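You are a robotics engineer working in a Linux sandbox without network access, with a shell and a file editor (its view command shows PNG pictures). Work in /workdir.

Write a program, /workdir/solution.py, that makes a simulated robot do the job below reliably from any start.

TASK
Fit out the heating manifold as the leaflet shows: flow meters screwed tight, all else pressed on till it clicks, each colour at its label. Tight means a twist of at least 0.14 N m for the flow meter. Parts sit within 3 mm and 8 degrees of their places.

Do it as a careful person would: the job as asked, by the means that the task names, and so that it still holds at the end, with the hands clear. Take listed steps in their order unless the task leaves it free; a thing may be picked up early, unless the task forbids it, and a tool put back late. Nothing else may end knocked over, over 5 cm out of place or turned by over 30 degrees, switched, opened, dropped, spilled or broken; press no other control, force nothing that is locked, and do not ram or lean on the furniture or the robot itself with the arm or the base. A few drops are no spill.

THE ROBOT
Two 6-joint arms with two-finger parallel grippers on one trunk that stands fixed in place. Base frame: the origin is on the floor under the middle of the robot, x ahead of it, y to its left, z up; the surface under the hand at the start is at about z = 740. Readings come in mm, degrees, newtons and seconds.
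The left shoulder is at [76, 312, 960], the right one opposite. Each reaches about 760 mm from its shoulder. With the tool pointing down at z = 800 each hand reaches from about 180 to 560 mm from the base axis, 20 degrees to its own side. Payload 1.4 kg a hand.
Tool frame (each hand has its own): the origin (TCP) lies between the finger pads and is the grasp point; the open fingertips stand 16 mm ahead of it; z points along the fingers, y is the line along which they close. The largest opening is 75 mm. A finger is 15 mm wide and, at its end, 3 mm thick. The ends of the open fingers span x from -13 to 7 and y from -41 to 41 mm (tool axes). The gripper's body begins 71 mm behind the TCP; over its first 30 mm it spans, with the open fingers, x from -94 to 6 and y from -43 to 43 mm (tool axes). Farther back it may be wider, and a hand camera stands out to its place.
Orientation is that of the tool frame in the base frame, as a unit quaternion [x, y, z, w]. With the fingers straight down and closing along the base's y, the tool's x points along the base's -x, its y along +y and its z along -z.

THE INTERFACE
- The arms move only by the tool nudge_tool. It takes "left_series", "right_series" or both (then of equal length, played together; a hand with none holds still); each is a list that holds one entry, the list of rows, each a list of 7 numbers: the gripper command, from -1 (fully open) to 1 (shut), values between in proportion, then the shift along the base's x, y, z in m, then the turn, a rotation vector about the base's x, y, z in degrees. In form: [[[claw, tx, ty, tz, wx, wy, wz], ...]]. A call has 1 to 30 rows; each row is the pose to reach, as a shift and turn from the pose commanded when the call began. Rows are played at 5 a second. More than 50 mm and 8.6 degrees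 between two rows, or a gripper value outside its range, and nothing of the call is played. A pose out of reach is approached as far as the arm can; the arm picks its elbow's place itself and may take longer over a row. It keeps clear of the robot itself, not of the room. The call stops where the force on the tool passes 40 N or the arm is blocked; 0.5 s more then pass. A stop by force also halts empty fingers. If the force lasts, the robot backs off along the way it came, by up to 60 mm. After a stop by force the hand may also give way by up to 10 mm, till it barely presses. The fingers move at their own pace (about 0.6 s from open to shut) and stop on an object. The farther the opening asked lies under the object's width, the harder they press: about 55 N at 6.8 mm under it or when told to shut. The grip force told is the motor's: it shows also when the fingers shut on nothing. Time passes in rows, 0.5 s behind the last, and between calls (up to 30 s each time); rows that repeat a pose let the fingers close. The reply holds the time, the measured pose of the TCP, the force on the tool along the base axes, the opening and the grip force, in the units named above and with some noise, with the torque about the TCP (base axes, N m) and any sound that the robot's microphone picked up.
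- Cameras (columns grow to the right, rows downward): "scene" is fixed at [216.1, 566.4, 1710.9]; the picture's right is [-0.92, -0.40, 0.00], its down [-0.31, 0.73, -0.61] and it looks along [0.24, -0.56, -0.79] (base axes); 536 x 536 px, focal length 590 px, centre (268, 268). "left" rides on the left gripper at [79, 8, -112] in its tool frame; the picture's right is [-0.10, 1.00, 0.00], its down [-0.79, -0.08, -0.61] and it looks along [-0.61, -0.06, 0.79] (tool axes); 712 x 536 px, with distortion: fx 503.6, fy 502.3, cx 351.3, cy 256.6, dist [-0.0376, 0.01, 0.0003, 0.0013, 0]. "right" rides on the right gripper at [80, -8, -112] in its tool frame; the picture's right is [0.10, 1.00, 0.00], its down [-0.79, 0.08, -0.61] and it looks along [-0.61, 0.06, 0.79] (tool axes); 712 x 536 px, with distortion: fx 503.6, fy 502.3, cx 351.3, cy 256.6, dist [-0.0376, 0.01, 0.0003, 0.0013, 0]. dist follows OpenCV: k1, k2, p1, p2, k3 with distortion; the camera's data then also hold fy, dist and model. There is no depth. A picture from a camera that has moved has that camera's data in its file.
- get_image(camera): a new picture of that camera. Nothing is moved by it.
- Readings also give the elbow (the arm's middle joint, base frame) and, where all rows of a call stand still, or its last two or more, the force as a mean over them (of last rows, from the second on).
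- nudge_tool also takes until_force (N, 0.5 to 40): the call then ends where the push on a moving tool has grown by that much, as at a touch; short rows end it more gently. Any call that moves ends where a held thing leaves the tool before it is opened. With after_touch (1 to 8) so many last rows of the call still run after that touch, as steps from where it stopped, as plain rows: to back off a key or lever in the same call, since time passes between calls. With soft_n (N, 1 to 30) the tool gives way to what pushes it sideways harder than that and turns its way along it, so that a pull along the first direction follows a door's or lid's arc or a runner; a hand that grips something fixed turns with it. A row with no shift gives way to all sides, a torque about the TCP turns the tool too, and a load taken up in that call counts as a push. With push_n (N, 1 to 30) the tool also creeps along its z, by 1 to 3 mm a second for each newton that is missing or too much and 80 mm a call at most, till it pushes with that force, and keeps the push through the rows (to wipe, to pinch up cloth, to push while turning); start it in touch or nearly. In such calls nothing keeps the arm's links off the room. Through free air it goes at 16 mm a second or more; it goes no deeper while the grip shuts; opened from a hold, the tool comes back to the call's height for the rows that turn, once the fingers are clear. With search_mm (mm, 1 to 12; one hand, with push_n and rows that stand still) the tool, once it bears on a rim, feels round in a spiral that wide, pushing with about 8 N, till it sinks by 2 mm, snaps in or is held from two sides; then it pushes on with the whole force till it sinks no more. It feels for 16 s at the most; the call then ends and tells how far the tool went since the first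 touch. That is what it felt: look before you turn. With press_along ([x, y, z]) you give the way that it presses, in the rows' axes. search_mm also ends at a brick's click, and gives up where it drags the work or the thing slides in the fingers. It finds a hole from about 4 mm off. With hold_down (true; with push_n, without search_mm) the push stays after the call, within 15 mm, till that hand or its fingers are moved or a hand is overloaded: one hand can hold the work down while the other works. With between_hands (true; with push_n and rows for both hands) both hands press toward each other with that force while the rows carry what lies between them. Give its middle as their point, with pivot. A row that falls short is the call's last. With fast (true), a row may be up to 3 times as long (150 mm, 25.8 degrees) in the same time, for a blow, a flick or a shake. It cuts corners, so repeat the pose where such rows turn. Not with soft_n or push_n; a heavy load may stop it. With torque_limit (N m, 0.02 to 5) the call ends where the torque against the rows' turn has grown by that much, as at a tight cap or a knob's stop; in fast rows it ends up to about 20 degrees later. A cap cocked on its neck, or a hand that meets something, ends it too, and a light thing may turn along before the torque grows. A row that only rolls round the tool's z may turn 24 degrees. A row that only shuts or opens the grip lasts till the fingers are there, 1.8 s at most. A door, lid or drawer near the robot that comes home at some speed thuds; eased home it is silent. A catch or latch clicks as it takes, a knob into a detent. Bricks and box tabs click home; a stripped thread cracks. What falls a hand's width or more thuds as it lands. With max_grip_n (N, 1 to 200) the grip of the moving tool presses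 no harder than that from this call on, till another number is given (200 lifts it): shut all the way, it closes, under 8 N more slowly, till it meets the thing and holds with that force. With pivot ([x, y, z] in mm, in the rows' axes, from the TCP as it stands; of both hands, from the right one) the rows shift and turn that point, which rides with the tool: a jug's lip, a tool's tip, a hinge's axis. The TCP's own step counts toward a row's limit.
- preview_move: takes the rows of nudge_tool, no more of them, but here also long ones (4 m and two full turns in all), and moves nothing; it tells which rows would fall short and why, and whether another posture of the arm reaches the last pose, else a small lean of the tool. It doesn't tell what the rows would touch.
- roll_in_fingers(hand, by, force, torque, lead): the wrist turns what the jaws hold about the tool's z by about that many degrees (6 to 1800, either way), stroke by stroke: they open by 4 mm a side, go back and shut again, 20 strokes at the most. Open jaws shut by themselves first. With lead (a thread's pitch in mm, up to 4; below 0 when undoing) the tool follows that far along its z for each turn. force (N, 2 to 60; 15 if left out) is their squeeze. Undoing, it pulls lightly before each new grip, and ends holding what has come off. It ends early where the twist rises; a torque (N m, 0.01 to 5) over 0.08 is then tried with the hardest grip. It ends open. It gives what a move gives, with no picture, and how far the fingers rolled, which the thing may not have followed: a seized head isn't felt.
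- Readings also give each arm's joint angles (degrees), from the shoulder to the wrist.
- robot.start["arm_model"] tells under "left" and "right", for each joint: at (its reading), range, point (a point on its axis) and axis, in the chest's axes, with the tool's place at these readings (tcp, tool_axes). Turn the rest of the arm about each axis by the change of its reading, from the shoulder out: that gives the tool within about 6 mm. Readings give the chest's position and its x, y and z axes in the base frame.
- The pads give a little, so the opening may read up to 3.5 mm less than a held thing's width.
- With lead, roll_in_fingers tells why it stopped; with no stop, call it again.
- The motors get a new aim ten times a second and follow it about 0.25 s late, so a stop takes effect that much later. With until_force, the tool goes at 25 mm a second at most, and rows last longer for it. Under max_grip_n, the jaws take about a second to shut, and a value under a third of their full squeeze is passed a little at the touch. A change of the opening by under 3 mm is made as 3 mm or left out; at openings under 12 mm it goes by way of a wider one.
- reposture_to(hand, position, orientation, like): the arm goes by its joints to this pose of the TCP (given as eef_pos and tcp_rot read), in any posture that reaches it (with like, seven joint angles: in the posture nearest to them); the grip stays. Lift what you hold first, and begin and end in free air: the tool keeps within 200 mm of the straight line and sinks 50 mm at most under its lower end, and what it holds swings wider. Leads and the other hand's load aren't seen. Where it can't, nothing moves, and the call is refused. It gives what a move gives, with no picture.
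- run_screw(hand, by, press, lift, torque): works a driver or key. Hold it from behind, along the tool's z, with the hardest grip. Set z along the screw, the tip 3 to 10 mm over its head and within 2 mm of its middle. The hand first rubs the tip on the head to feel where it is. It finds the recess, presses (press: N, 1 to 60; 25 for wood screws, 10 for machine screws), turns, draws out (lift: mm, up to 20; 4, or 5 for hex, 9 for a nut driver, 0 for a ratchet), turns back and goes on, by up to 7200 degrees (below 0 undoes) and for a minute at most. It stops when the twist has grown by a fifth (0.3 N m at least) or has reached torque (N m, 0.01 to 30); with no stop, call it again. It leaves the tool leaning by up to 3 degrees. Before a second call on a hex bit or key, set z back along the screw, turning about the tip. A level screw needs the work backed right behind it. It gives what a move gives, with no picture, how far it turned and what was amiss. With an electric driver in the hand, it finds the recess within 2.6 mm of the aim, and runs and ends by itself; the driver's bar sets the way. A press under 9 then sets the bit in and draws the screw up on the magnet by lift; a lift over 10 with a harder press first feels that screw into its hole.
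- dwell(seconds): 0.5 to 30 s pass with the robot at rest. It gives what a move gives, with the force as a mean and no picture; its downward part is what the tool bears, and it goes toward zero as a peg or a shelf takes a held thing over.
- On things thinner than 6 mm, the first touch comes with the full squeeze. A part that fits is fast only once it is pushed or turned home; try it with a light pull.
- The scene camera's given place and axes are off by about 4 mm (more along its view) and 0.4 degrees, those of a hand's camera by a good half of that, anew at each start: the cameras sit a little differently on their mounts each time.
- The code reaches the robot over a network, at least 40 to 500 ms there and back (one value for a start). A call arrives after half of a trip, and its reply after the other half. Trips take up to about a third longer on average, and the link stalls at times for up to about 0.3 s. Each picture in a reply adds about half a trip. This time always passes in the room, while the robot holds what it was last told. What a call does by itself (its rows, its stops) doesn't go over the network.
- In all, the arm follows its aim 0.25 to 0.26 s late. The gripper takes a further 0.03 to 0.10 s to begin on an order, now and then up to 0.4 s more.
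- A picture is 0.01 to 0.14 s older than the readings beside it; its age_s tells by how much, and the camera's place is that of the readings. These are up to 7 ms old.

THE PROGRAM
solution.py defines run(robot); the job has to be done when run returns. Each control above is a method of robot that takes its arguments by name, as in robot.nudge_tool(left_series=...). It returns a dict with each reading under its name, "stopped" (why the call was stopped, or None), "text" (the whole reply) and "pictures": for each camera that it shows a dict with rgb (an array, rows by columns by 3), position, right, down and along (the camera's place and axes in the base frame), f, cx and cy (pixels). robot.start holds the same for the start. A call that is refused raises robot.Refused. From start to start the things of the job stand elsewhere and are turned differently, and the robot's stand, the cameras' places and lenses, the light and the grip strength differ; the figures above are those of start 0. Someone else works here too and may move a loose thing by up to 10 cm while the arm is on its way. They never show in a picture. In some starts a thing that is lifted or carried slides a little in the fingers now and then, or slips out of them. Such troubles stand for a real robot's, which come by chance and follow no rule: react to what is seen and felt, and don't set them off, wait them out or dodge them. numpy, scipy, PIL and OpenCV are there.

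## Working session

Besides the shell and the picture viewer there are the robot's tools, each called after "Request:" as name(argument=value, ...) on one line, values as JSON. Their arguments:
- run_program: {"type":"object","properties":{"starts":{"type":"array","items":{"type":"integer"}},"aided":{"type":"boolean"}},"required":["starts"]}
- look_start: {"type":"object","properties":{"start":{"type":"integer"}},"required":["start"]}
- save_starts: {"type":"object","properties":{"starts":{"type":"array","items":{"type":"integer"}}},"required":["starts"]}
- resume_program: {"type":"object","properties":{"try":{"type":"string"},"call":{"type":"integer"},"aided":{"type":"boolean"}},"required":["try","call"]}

Start 0 reads:
time: 0.0
left_eef_pos: [246.7, 484.1, 1005.0]
left_tcp_rot: [-0.004, 1.0, 0.003, -0.001]
left_ft_force: [-0.3, -0.5, 0.8]
left_ft_torque: [0.02, 0.0, 0.02]
left_finger_gap: 74.9
left_grip_force: 0.0
left_joint angles: [-38.4, 5.2, 0.0, 93.6, 81.2, 90.4, -38.0]
left_elbow: [93.8, 326.9, 1222.9]
right_eef_pos: [279.6, -443.0, 1005.4]
right_tcp_rot: [0.005, 1.0, -0.003, -0.006]
right_ft_force: [0.5, -0.8, -0.9]
right_ft_torque: [0.0, 0.02, 0.01]
right_finger_gap: 74.9
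right_grip_force: 0.1
right_joint angles: [-28.2, 6.7, 0.0, 91.9, 81.9, 90.6, -27.6]
right_elbow: [105.1, -323.9, 1221.9]
chest position: [-0.0, -0.1, 960.0]
chest axes: [[1.0, 0.0004, 0.0], [-0.0004, 1.0, 0.0], [0.0, 0.0, 1.0]]
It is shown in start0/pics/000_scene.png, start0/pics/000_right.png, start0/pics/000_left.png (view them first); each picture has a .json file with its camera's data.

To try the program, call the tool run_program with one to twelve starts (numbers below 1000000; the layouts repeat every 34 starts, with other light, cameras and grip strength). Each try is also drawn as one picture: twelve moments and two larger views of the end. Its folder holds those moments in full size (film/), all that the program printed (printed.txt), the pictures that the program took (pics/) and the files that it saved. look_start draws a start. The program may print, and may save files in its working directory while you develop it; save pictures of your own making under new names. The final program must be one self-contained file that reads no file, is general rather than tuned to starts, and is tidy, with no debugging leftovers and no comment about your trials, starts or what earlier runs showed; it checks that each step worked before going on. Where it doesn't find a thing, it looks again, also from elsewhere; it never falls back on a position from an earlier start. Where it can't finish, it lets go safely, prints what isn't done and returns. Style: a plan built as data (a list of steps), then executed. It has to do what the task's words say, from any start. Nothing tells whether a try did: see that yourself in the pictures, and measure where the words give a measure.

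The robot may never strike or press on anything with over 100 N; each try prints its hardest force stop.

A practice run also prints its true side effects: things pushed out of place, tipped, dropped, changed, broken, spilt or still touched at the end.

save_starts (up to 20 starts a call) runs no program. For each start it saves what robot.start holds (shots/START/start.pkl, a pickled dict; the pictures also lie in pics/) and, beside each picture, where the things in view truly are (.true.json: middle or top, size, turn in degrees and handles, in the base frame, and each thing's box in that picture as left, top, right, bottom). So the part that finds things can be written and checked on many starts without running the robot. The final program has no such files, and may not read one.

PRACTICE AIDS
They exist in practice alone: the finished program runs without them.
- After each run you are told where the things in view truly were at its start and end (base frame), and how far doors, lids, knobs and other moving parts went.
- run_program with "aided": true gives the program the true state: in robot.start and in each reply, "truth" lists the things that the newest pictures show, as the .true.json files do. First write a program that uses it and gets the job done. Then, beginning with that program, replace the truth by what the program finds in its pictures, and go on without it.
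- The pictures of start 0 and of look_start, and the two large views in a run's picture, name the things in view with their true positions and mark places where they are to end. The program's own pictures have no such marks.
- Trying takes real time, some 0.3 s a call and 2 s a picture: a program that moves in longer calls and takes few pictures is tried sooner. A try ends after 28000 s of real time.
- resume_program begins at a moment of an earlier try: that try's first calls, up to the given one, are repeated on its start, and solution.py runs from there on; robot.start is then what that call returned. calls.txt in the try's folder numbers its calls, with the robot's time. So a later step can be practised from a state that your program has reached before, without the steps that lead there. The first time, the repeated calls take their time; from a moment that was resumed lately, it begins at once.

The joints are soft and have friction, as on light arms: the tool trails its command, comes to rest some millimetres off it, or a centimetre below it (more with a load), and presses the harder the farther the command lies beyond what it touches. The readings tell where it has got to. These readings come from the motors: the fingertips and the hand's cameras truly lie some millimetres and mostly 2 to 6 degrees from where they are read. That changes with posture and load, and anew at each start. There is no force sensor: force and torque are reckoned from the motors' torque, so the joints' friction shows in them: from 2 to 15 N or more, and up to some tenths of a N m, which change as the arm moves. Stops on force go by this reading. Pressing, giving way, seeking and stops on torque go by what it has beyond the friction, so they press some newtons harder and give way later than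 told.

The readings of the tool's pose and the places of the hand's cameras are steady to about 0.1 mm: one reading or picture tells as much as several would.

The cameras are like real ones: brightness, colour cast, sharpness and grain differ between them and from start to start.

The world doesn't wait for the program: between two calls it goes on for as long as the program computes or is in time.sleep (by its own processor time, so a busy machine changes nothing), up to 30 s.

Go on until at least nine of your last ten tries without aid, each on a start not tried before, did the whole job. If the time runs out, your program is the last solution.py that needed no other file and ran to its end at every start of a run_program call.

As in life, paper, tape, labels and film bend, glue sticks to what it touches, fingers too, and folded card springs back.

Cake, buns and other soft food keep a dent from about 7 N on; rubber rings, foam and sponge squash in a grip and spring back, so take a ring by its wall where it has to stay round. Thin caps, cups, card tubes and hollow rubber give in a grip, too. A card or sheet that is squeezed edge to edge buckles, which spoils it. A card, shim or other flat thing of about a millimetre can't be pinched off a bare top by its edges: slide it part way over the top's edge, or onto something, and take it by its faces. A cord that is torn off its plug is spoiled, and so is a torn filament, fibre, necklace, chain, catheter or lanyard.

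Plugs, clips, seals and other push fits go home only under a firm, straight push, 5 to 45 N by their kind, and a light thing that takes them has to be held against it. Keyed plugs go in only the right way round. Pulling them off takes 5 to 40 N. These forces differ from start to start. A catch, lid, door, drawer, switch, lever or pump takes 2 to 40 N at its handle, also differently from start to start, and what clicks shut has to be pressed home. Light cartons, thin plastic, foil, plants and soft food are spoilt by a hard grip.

```bash
cd /workdir; ls -laR . | head -50; cat start0/pics/*.json; nproc; free -g; python3 -V; pip list 2>/dev/null
```

```text
.:
total 16
drwxr-xr-x  4 agent agent 4096 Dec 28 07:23 .
drwxr-xr-x 22 root  root  4096 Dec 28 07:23 ..
drwxr-xr-x  2 agent agent 4096 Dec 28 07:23 pics
drwxr-xr-x  3 agent agent 4096 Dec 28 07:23 start0

./pics:
total 8
drwxr-xr-x 2 agent agent 4096 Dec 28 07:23 .
drwxr-xr-x 4 agent agent 4096 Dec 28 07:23 ..

./start0:
total 12
drwxr-xr-x 3 agent agent 4096 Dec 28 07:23 .
drwxr-xr-x 4 agent agent 4096 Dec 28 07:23 ..
drwxr-xr-x 2 agent agent 4096 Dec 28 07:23 pics

./start0/pics:
total 1516
drwxr-xr-x 2 agent agent   4096 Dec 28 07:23 .
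drwxr-xr-x 3 agent agent   4096 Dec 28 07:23 ..
-rw-r--r-- 1 agent agent    273 Jan  1  1970 000_left.json
-rw-r--r-- 1 agent agent 549621 Jan  1  1970 000_left.png
-rw-r--r-- 1 agent agent    272 Jan  1  1970 000_right.json
-rw-r--r-- 1 agent agent 530356 Jan  1  1970 000_right.png
-rw-r--r-- 1 agent agent    195 Jan  1  1970 000_scene.json
-rw-r--r-- 1 agent agent 443368 Jan  1  1970 000_scene.png
{"position": [167.4, 490.6, 1117.8], "right": [0.0876, 0.9961, 0.0054], "down": [0.7906, -0.0728, 0.6081], "along": [0.6061, -0.0491, -0.7939], "f": 503.6, "cx": 351.3, "cy": 256.6, "fy": 502.3, "dist": [-0.0376, 0.01, 0.0003, 0.0013, 0], "model": "radial", "age_s": 0.031}{"position": [202.1, -448.9, 1119.0], "right": [-0.0876, 0.9961, -0.0047], "down": [0.7959, 0.0729, 0.601], "along": [0.599, 0.0489, -0.7992], "f": 503.6, "cx": 351.3, "cy": 256.6, "fy": 502.3, "dist": [-0.0376, 0.01, 0.0003, 0.0013, 0], "model": "radial", "age_s": 0.044}{"position": [216.1, 566.4, 1710.9], "right": [-0.9182, -0.396, 0.0], "down": [-0.3128, 0.7253, -0.6132], "along": [0.2429, -0.5631, -0.7899], "f": 590.1, "cx": 268.0, "cy": 268.0, "age_s": 0.03}2
               total        used        free      shared  buff/cache   available
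Mem:               3           0           3           0           0           3
Swap:              0           0           0
Python 3.13.15
```

View /workdir/start0/pics/000_scene.png

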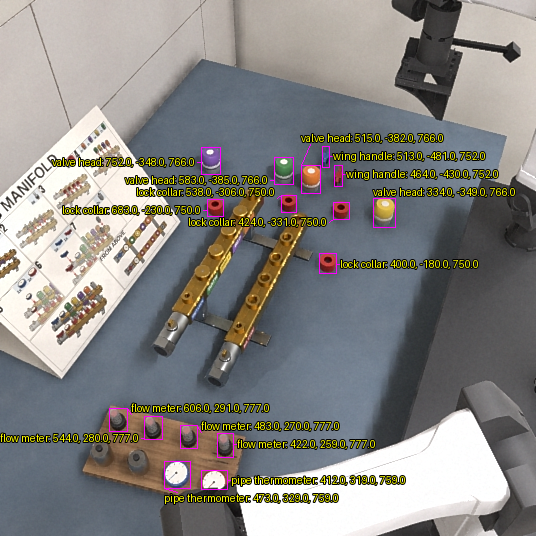

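View /workdir/start0/pics/000_right.png

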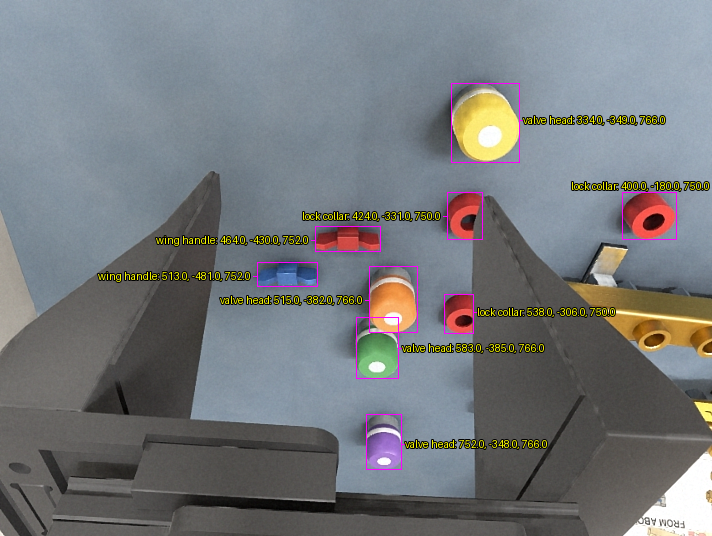

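View /workdir/start0/pics/000_left.png

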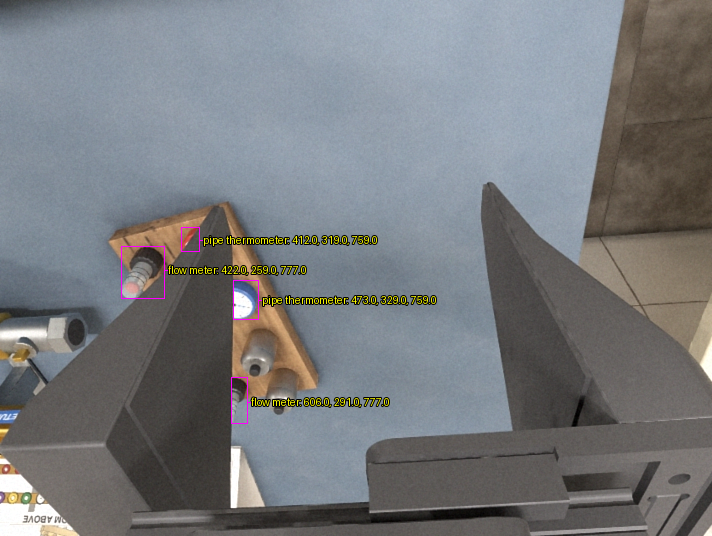

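Request:
save_starts(starts=[0,1,2,3,4,5,6,7,8,9,10,11,12,13,14,15,16,17,18,19])

```text
shots/0: start.pkl, pics/000_scene.true.json, pics/000_right.true.json, pics/000_left.true.json
shots/1: start.pkl, pics/000_scene.true.json, pics/000_right.true.json, pics/000_left.true.json
shots/2: start.pkl, pics/000_scene.true.json, pics/000_right.true.json, pics/000_left.true.json
shots/3: start.pkl, pics/000_scene.true.json, pics/000_right.true.json, pics/000_left.true.json
shots/4: start.pkl, pics/000_scene.true.json, pics/000_right.true.json, pics/000_left.true.json
shots/5: start.pkl, pics/000_scene.true.json, pics/000_right.true.json, pics/000_left.true.json
shots/6: start.pkl, pics/000_scene.true.json, pics/000_right.true.json, pics/000_left.true.json
shots/7: start.pkl, pics/000_scene.true.json, pics/000_right.true.json, pics/000_left.true.json
shots/8: start.pkl, pics/000_scene.true.json, pics/000_right.true.json, pics/000_left.true.json
shots/9: start.pkl, pics/000_scene.true.json, pics/000_right.true.json, pics/000_left.true.json
shots/10: start.pkl, pics/000_scene.true.json, pics/000_right.true.json, pics/000_left.true.json
shots/11: start.pkl, pics/000_scene.true.json, pics/000_right.true.json, pics/000_left.true.json
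shots/12: start.pkl, pics/000_scene.true.json, pics/000_right.true.json, pics/000_left.true.json
shots/13: start.pkl, pics/000_scene.true.json, pics/000_right.true.json, pics/000_left.true.json
shots/14: start.pkl, pics/000_scene.true.json, pics/000_right.true.json, pics/000_left.true.json
shots/15: start.pkl, pics/000_scene.true.json, pics/000_right.true.json, pics/000_left.true.json
shots/16: start.pkl, pics/000_scene.true.json, pics/000_right.true.json, pics/000_left.true.json
shots/17: start.pkl, pics/000_scene.true.json, pics/000_right.true.json, pics/000_left.true.json
shots/18: start.pkl, pics/000_scene.true.json, pics/000_right.true.json, pics/000_left.true.json
shots/19: start.pkl, pics/000_scene.true.json, pics/000_right.true.json, pics/000_left.true.json
```

Request:
look_start(start=1)

```text
time: 0.0
left_eef_pos: [252.0, 479.0, 1004.1]
left_tcp_rot: [-0.004, 1.0, 0.006, -0.002]
left_ft_force: [-0.1, 0.9, 0.1]
left_ft_torque: [0.0, 0.02, 0.03]
left_finger_gap: 74.9
left_grip_force: 0.0
left_joint angles: [-36.8, 5.3, 0.0, 93.6, 80.9, 90.7, -36.5]
left_elbow: [95.0, 325.9, 1222.9]
right_eef_pos: [275.2, -450.0, 1004.8]
right_tcp_rot: [0.004, 1.0, -0.003, -0.005]
right_ft_force: [-0.4, -0.2, -0.3]
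right_ft_torque: [-0.03, 0.03, 0.01]
right_finger_gap: 74.9
right_grip_force: 0.0
right_joint angles: [-29.8, 6.5, 0.0, 92.2, 81.6, 90.7, -29.2]
right_elbow: [103.0, -325.1, 1222.1]
chest position: [-0.0, 0.1, 960.0]
chest axes: [[1.0, 0.0004, 0.0], [-0.0004, 1.0, 0.0], [0.0, 0.0, 1.0]]
pictures: runs/002_start1/pics/000_scene.png, runs/002_start1/pics/000_right.png, runs/002_start1/pics/000_left.png
```

```bash
cd /workdir; ls -R shots/0 runs; cat shots/0/pics/000_scene.true.json; echo; python3 -c "
import pickle
d=pickle.load(open('shots/0/start.pkl','rb'))
for k,v in d.items():
    if k=='pictures':
        for c,p in v.items(): print(c,{a:(b if a!='rgb' else b.shape) for a,b in p.items()})
    else: print(k,':',v)
"
```

```text
runs:
002_start1

runs/002_start1:
pics

runs/002_start1/pics:
000_left.json
000_left.png
000_right.json
000_right.png
000_scene.json
000_scene.png

shots/0:
pics
start.pkl

shots/0/pics:
000_left.json
000_left.png
000_left.true.json
000_right.json
000_right.png
000_right.true.json
000_scene.json
000_scene.png
000_scene.true.json
{"time_s": 0.0, "things": [{"name": "flow meter", "centre": [422.0, 259.0, 777.0], "size": [26.0, 25.0, 60.0], "yaw": -80.0, "tilt": 0, "foot_top_z": [747.0, 807.0], "box": [217, 433, 233, 457]}, {"name": "flow meter", "centre": [483.0, 270.0, 777.0], "size": [26.0, 25.0, 60.0], "yaw": -80.0, "tilt": 0, "foot_top_z": [747.0, 807.0], "box": [180, 425, 197, 448]}, {"name": "flow meter", "centre": [544.0, 280.0, 777.0], "size": [26.0, 25.0, 60.0], "yaw": -80.0, "tilt": 0, "foot_top_z": [747.0, 807.0], "box": [144, 416, 162, 439]}, {"name": "flow meter", "centre": [606.0, 291.0, 777.0], "size": [26.0, 25.0, 60.0], "yaw": -80.0, "tilt": 0, "foot_top_z": [747.0, 807.0], "box": [109, 408, 127, 431]}, {"name": "lock collar",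 "centre": [400.0, -180.0, 750.0], "size": [34.0, 34.0, 21.0], "yaw": -90.0, "tilt": 0, "foot_top_z": [740.0, 761.0], "box": [319, 253, 336, 273]}, {"name": "lock collar", "centre": [424.0, -331.0, 750.0], "size": [34.0, 34.0, 21.0], "yaw": -72.0, "tilt": 0, "foot_top_z": [740.0, 761.0], "box": [333, 202, 349, 219]}, {"name": "lock collar", "centre": [683.0, -230.0, 750.0], "size": [34.0, 34.0, 21.0], "yaw": -86.0, "tilt": 0, "foot_top_z": [740.0, 761.0], "box": [207, 199, 223, 216]}, {"name": "lock collar", "centre": [538.0, -306.0, 750.0], "size": [34.0, 34.0, 21.0], "yaw": -100.0, "tilt": 0, "foot_top_z": [740.0, 761.0], "box": [281, 195, 296, 212]}, {"name": "valve head", "centre": [583.0, -385.0, 766.0], "size": [42.0, 41.0, 52.0], "yaw": -91.0, "tilt": 0, "foot_top_z": [740.0, 792.0], "box": [274, 157, 293, 184]}, {"name": "valve head", "centre": [334.0, -349.0, 766.0], "size": [42.0, 41.0, 52.0], "yaw": -51.0, "tilt": 0, "foot_top_z": [740.0, 792.0], "box": [373, 198, 395, 227]}, {"name": "valve head", "centre": [752.0, -348.0, 766.0], "size": [42.0, 41.0, 52.0], "yaw": -75.0, "tilt": 0, "foot_top_z": [740.0, 792.0], "box": [201, 147, 220, 174]}, {"name": "valve head", "centre": [515.0, -382.0, 766.0], "size": [42.0, 41.0, 52.0], "yaw": -92.0, "tilt": 0, "foot_top_z": [740.0, 792.0], "box": [301, 165, 320, 193]}, {"name": "pipe thermometer", "centre": [412.0, 319.0, 759.0], "size": [40.0, 39.0, 25.0], "yaw": -80.0, "tilt": 0, "foot_top_z": [747.0, 772.0], "box": [201, 470, 227, 489]}, {"name": "pipe thermometer", "centre": [473.0, 329.0, 759.0], "size": [40.0, 39.0, 25.0], "yaw": -80.0, "tilt": 0, "foot_top_z": [747.0, 772.0], "box": [164, 461, 190, 488]}, {"name": "wing handle", "centre": [464.0, -430.0, 752.0], "size": [56.0, 15.0, 24.0], "yaw": -82.0, "tilt": 0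, "foot_top_z": [740.0, 764.0], "box": [334, 165, 342, 186]}, {"name": "wing handle", "centre": [513.0, -481.0, 752.0], "size": [56.0, 15.0, 24.0], "yaw": -79.0, "tilt": 0, "foot_top_z": [740.0, 764.0], "box": [322, 146, 329, 167]}]}
stopped : None
text : time: 0.0
left_eef_pos: [246.7, 484.1, 1005.0]
left_tcp_rot: [-0.004, 1.0, 0.003, -0.001]
left_ft_force: [-0.3, -0.5, 0.8]
left_ft_torque: [0.02, 0.0, 0.02]
left_finger_gap: 74.9
left_grip_force: 0.0
left_joint angles: [-38.4, 5.2, 0.0, 93.6, 81.2, 90.4, -38.0]
left_elbow: [93.8, 326.9, 1222.9]
right_eef_pos: [279.6, -443.0, 1005.4]
right_tcp_rot: [0.005, 1.0, -0.003, -0.006]
right_ft_force: [0.5, -0.8, -0.9]
right_ft_torque: [0.0, 0.02, 0.01]
right_finger_gap: 74.9
right_grip_force: 0.1
right_joint angles: [-28.2, 6.7, 0.0, 91.9, 81.9, 90.6, -27.6]
right_elbow: [105.1, -323.9, 1221.9]
chest position: [-0.0, -0.1, 960.0]
chest axes: [[1.0, 0.0004, 0.0], [-0.0004, 1.0, 0.0], [0.0, 0.0, 1.0]]
time : 0.0
left_eef_pos : [246.7, 484.1, 1005.0]
left_tcp_rot : [-0.004, 1.0, 0.003, -0.001]
left_ft_force : [-0.3, -0.5, 0.8]
left_ft_torque : [0.02, 0.0, 0.02]
left_finger_gap : 74.9
left_grip_force : 0.0
left_joint angles : [-38.4, 5.2, 0.0, 93.6, 81.2, 90.4, -38.0]
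left_elbow : [93.8, 326.9, 1222.9]
right_eef_pos : [279.6, -443.0, 1005.4]
right_tcp_rot : [0.005, 1.0, -0.003, -0.006]
right_ft_force : [0.5, -0.8, -0.9]
right_ft_torque : [0.0, 0.02, 0.01]
right_finger_gap : 74.9
right_grip_force : 0.1
right_joint angles : [-28.2, 6.7, 0.0, 91.9, 81.9, 90.6, -27.6]
right_elbow : [105.1, -323.9, 1221.9]
chest position : [-0.0, -0.1, 960.0]
chest axes : [[1.0, 0.0004, 0.0], [-0.0004, 1.0, 0.0], [0.0, 0.0, 1.0]]
scene {'position': array([ 216.1,  566.4, 1710.9]), 'right': array([-0.9182, -0.396 ,  0.    ]), 'down': array([-0.3128,  0.7253, -0.6132]), 'along': array([ 0.2429, -0.5631, -0.7899]), 'f': 590.1, 'cx': 268.0, 'cy': 268.0, 'age_s': 0.03, 'rgb': (536, 536, 3)}
right {'position': array([ 202.1, -448.9, 1119. ]), 'right': array([-0.0876,  0.9961, -0.0047]), 'down': array([0.7959, 0.0729, 0.601 ]), 'along': array([ 0.599 ,  0.0489, -0.7992]), 'f': 503.6, 'cx': 351.3, 'cy': 256.6, 'fy': 502.3, 'dist': array([-0.0376,  0.01  ,  0.0003,  0.0013,  0.    ]), 'model': 'radial', 'age_s': 0.044, 'rgb': (536, 712, 3)}
left {'position': array([ 167.4,  490.6, 1117.8]), 'right': array([0.0876, 0.9961, 0.0054]), 'down': array([ 0.7906, -0.0728,  0.6081]), 'along': array([ 0.6061, -0.0491, -0.7939]), 'f': 503.6, 'cx': 351.3, 'cy': 256.6, 'fy': 502.3, 'dist': array([-0.0376,  0.01  ,  0.0003,  0.0013,  0.    ]), 'model': 'radial', 'age_s': 0.031, 'rgb': (536, 712, 3)}
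arm_model : {'left': {'at': [-38.44, 5.16, 0.0, 93.56, 81.18, 90.36, -37.96], 'range': [[-148.0, 173.0], [-88.0, 118.0], [0.0, 0.0], [2.0, 175.0], [-88.0, 88.0], [2.0, 178.0], [-118.0, 118.0]], 'point': [[60.0, 300.0, -40.9], [75.7, 312.4, 0.0], [75.7, 312.4, 0.0], [94.3, 327.2, 262.9], [291.1, 483.4, 285.1], [322.1, 508.0, 211.1], [291.1, 483.7, 175.8]], 'axis': [[0.0, 0.0, -1.0], [-0.6217, 0.7833, 0.0], [0.0, 0.0, 0.0], [-0.6217, 0.7833, 0.0], [-0.6217, 0.7833, 0.0], [0.7833, 0.6217, 0.0016], [0.0026, -0.0059, 1.0]], 'slides': [False, False, False, False, False, False, False], 'tcp': [246.7, 484.1, 44.9], 'tool_axes': [[-1.0, -0.0083, 0.0026], [-0.0083, 0.9999, 0.0059], [-0.0026, 0.0059, -1.0]]}, 'right': {'at': [-28.24, 6.69, 0.0, 91.87, 81.88, 90.59, -27.58], 'range': [[-148.0, 173.0], [-88.0, 118.0], [0.0, 0.0], [2.0, 175.0], [-88.0, 88.0], [2.0, 178.0], [-118.0, 118.0]], 'point': [[60.0, -300.0, -40.9], [77.6, -309.4, 0.0], [77.6, -309.4, 0.0], [104.7, -324.0, 262.2], [326.0, -442.8, 285.1], [360.3, -461.3, 210.8], [325.1, -442.8, 175.8]], 'axis': [[0.0, 0.0, 1.0], [0.4731, 0.881, 0.0], [0.0, 0.0, 0.0], [0.4731, 0.881, 0.0], [0.4731, 0.881, 0.0], [-0.881, 0.4731, 0.0075], [-0.0115, -0.0056, -0.9999]], 'slides': [False, False, False, False, False, False, False], 'tcp': [279.6, -443.0, 45.3], 'tool_axes': [[-0.9999, 0.0115, 0.0115], [0.0114, 0.9999, -0.0057], [-0.0115, -0.0056, -0.9999]]}}
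```

View /workdir/runs/002_start1/pics/000_scene.png

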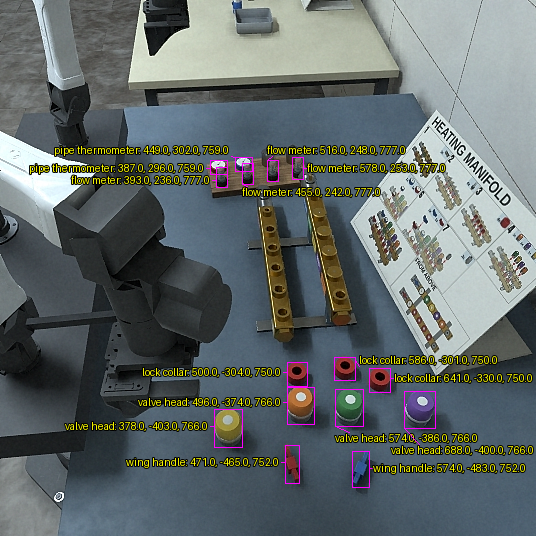

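Request:
save_starts(starts=[20,21,22,23,24,25,26,27,28,29,30,31,32,33])

```text
shots/20: start.pkl, pics/000_scene.true.json, pics/000_right.true.json, pics/000_left.true.json
shots/21: start.pkl, pics/000_scene.true.json, pics/000_right.true.json, pics/000_left.true.json
shots/22: start.pkl, pics/000_scene.true.json, pics/000_right.true.json, pics/000_left.true.json
shots/23: start.pkl, pics/000_scene.true.json, pics/000_right.true.json, pics/000_left.true.json
shots/24: start.pkl, pics/000_scene.true.json, pics/000_right.true.json, pics/000_left.true.json
shots/25: start.pkl, pics/000_scene.true.json, pics/000_right.true.json, pics/000_left.true.json
shots/26: start.pkl, pics/000_scene.true.json, pics/000_right.true.json, pics/000_left.true.json
shots/27: start.pkl, pics/000_scene.true.json, pics/000_right.true.json, pics/000_left.true.json
shots/28: start.pkl, pics/000_scene.true.json, pics/000_right.true.json, pics/000_left.true.json
shots/29: start.pkl, pics/000_scene.true.json, pics/000_right.true.json, pics/000_left.true.json
shots/30: start.pkl, pics/000_scene.true.json, pics/000_right.true.json, pics/000_left.true.json
shots/31: start.pkl, pics/000_scene.true.json, pics/000_right.true.json, pics/000_left.true.json
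shots/32: start.pkl, pics/000_scene.true.json, pics/000_right.true.json, pics/000_left.true.json
shots/33: start.pkl, pics/000_scene.true.json, pics/000_right.true.json, pics/000_left.true.json
```

```bash
cd /workdir; mkdir -p tmp; cat > montage.py <<'E'
import pickle, numpy as np, cv2
for k in range(3):
    ims=[]
    for s in range(k*12,k*12+12):
        if s<34:
            d=pickle.load(open(f'shots/{s}/start.pkl','rb'))
            im=d['pictures']['scene']['rgb'][...,::-1].copy()
            print(s,d['pictures']['scene']['position'],d['pictures']['scene']['f'],im.shape,d['left_eef_pos'],d['right_eef_pos'])
            im=cv2.resize(im,(500,500),interpolation=cv2.INTER_AREA)
            cv2.putText(im,str(s),(5,25),0,1,(0,255,255),2)
        else: im=np.zeros((500,500,3),np.uint8)
        ims.append(im)
    cv2.imwrite(f'tmp/m{k}.png',np.vstack([np.hstack(ims[i*4:i*4+4]) for i in range(3)]))
E
python3 montage.py
```

```text
0 [ 216.1  566.4 1710.9] 590.1 (536, 536, 3) [246.7, 484.1, 1005.0] [279.6, -443.0, 1005.4]
1 [ 399.1 -824.7 1566.2] 549.9 (536, 536, 3) [252.0, 479.0, 1004.1] [275.2, -450.0, 1004.8]
2 [  92.8  411.7 1717.7] 555.1 (536, 536, 3) [302.4, 140.6, 1007.0] [277.6, -440.7, 1004.2]
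3 [   9.6  410.4 1767.2] 500.1 (536, 536, 3) [246.7, 468.2, 1031.6] [273.5, -451.8, 1005.1]
4 [ 192.6  879.  1943.7] 736.3 (536, 536, 3) [242.7, 486.6, 1004.7] [280.1, -435.9, 1005.3]
5 [-427.3  568.7 1777.1] 736.3 (536, 536, 3) [249.7, 472.0, 1005.9] [273.4, -450.0, 1004.1]
6 [ -11.3  306.5 1757.2] 500.4 (536, 536, 3) [252.4, 477.9, 1003.9] [274.6, -447.3, 1004.4]
7 [-534.9  765.3 2245.9] 736.3 (536, 536, 3) [238.9, 489.4, 1005.7] [280.9, -431.5, 1005.6]
8 [ 239.  -744.9 1616.1] 583.6 (536, 536, 3) [258.0, 472.4, 1007.0] [303.6, -148.3, 1010.4]
9 [ 170.4  -28.5 1932.2] 424.1 (536, 536, 3) [246.0, 485.2, 1027.5] [279.1, -439.6, 1003.9]
10 [ 156.6 1085.  1713.1] 736.3 (536, 536, 3) [245.0, 484.8, 1004.5] [276.0, -437.4, 1005.4]
11 [ 365.8  604.3 1684.9] 564.9 (536, 536, 3) [257.1, 463.5, 1002.2] [265.7, -457.1, 1004.1]
12 [  38.4  413.3 1739.3] 495.7 (536, 536, 3) [253.4, 474.2, 1005.2] [270.2, -448.8, 1003.6]
13 [ 111.   525.5 1716.9] 467.5 (536, 536, 3) [243.2, 475.6, 1008.4] [274.7, -442.8, 1006.9]
14 [ 303.7  181.8 1866.9] 495.9 (536, 536, 3) [307.5, 132.4, 1008.6] [273.5, -450.0, 1025.9]
15 [ 248.1  -72.3 1904.1] 417.3 (536, 536, 3) [261.6, 464.9, 1005.0] [265.6, -461.3, 1005.9]
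16 [ -51.6  401.7 1720.2] 476.0 (536, 536, 3) [246.3, 480.3, 1007.2] [276.0, -441.5, 1004.6]
17 [  14.9  433.1 1769.7] 519.7 (536, 536, 3) [248.3, 482.7, 1003.8] [275.0, -441.6, 1004.7]
18 [  58.4  483.6 1772.5] 494.5 (536, 536, 3) [243.6, 485.9, 1006.0] [279.7, -438.0, 1004.4]
19 [-122.2 -831.  1837.8] 692.9 (536, 536, 3) [307.8, 126.1, 1009.3] [266.5, -457.0, 1004.5]
20 [-512.5  607.9 1797.1] 736.3 (536, 536, 3) [243.5, 486.4, 1003.7] [279.0, -434.6, 1005.6]
21 [ 341.1 -799.1 1559.5] 517.9 (536, 536, 3) [231.5, 482.3, 1029.8] [284.6, -432.5, 1004.9]
22 [ 273.6  607.1 1715.2] 616.0 (536, 536, 3) [249.3, 479.0, 1005.2] [274.4, -443.6, 1004.3]
23 [ 188.4 -272.5 1860.7] 473.0 (536, 536, 3) [327.0, 221.6, 1007.1] [277.7, -434.7, 1002.3]
24 [ 112.3  479.6 1753.3] 466.9 (536, 536, 3) [239.6, 489.4, 1003.6] [284.7, -434.2, 1005.1]
25 [ 298.7  542.  1754.9] 576.4 (536, 536, 3) [248.8, 478.4, 1004.1] [275.4, -444.3, 1005.6]
26 [ 153.   521.4 1740.3] 592.7 (536, 536, 3) [252.1, 478.4, 1006.1] [270.8, -444.6, 1004.8]
27 [-363.7  697.2 1852.5] 736.3 (536, 536, 3) [251.4, 477.3, 1004.8] [275.7, -447.8, 1005.4]
28 [ 456.3  846.2 1425.4] 545.8 (536, 536, 3) [253.6, 473.9, 1004.7] [269.6, -447.0, 1003.8]
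29 [ -19.5  564.6 1594.7] 549.8 (536, 536, 3) [257.7, 470.0, 1004.2] [269.0, -454.2, 1006.1]
30 [ 107.4  508.1 1767. ] 472.2 (536, 536, 3) [250.2, 472.6, 1006.0] [270.5, -448.2, 1004.6]
31 [ 220.6  491.  1775.2] 629.5 (536, 536, 3) [278.5, 435.6, 1003.4] [241.9, -482.7, 1031.0]
32 [ 311.5  694.5 1604.5] 649.5 (536, 536, 3) [251.5, 474.3, 1006.1] [271.1, -448.2, 1003.9]
33 [ -52.1  595.2 2001.3] 729.4 (536, 536, 3) [304.4, 132.0, 1008.5] [279.1, -442.6, 1004.5]
```

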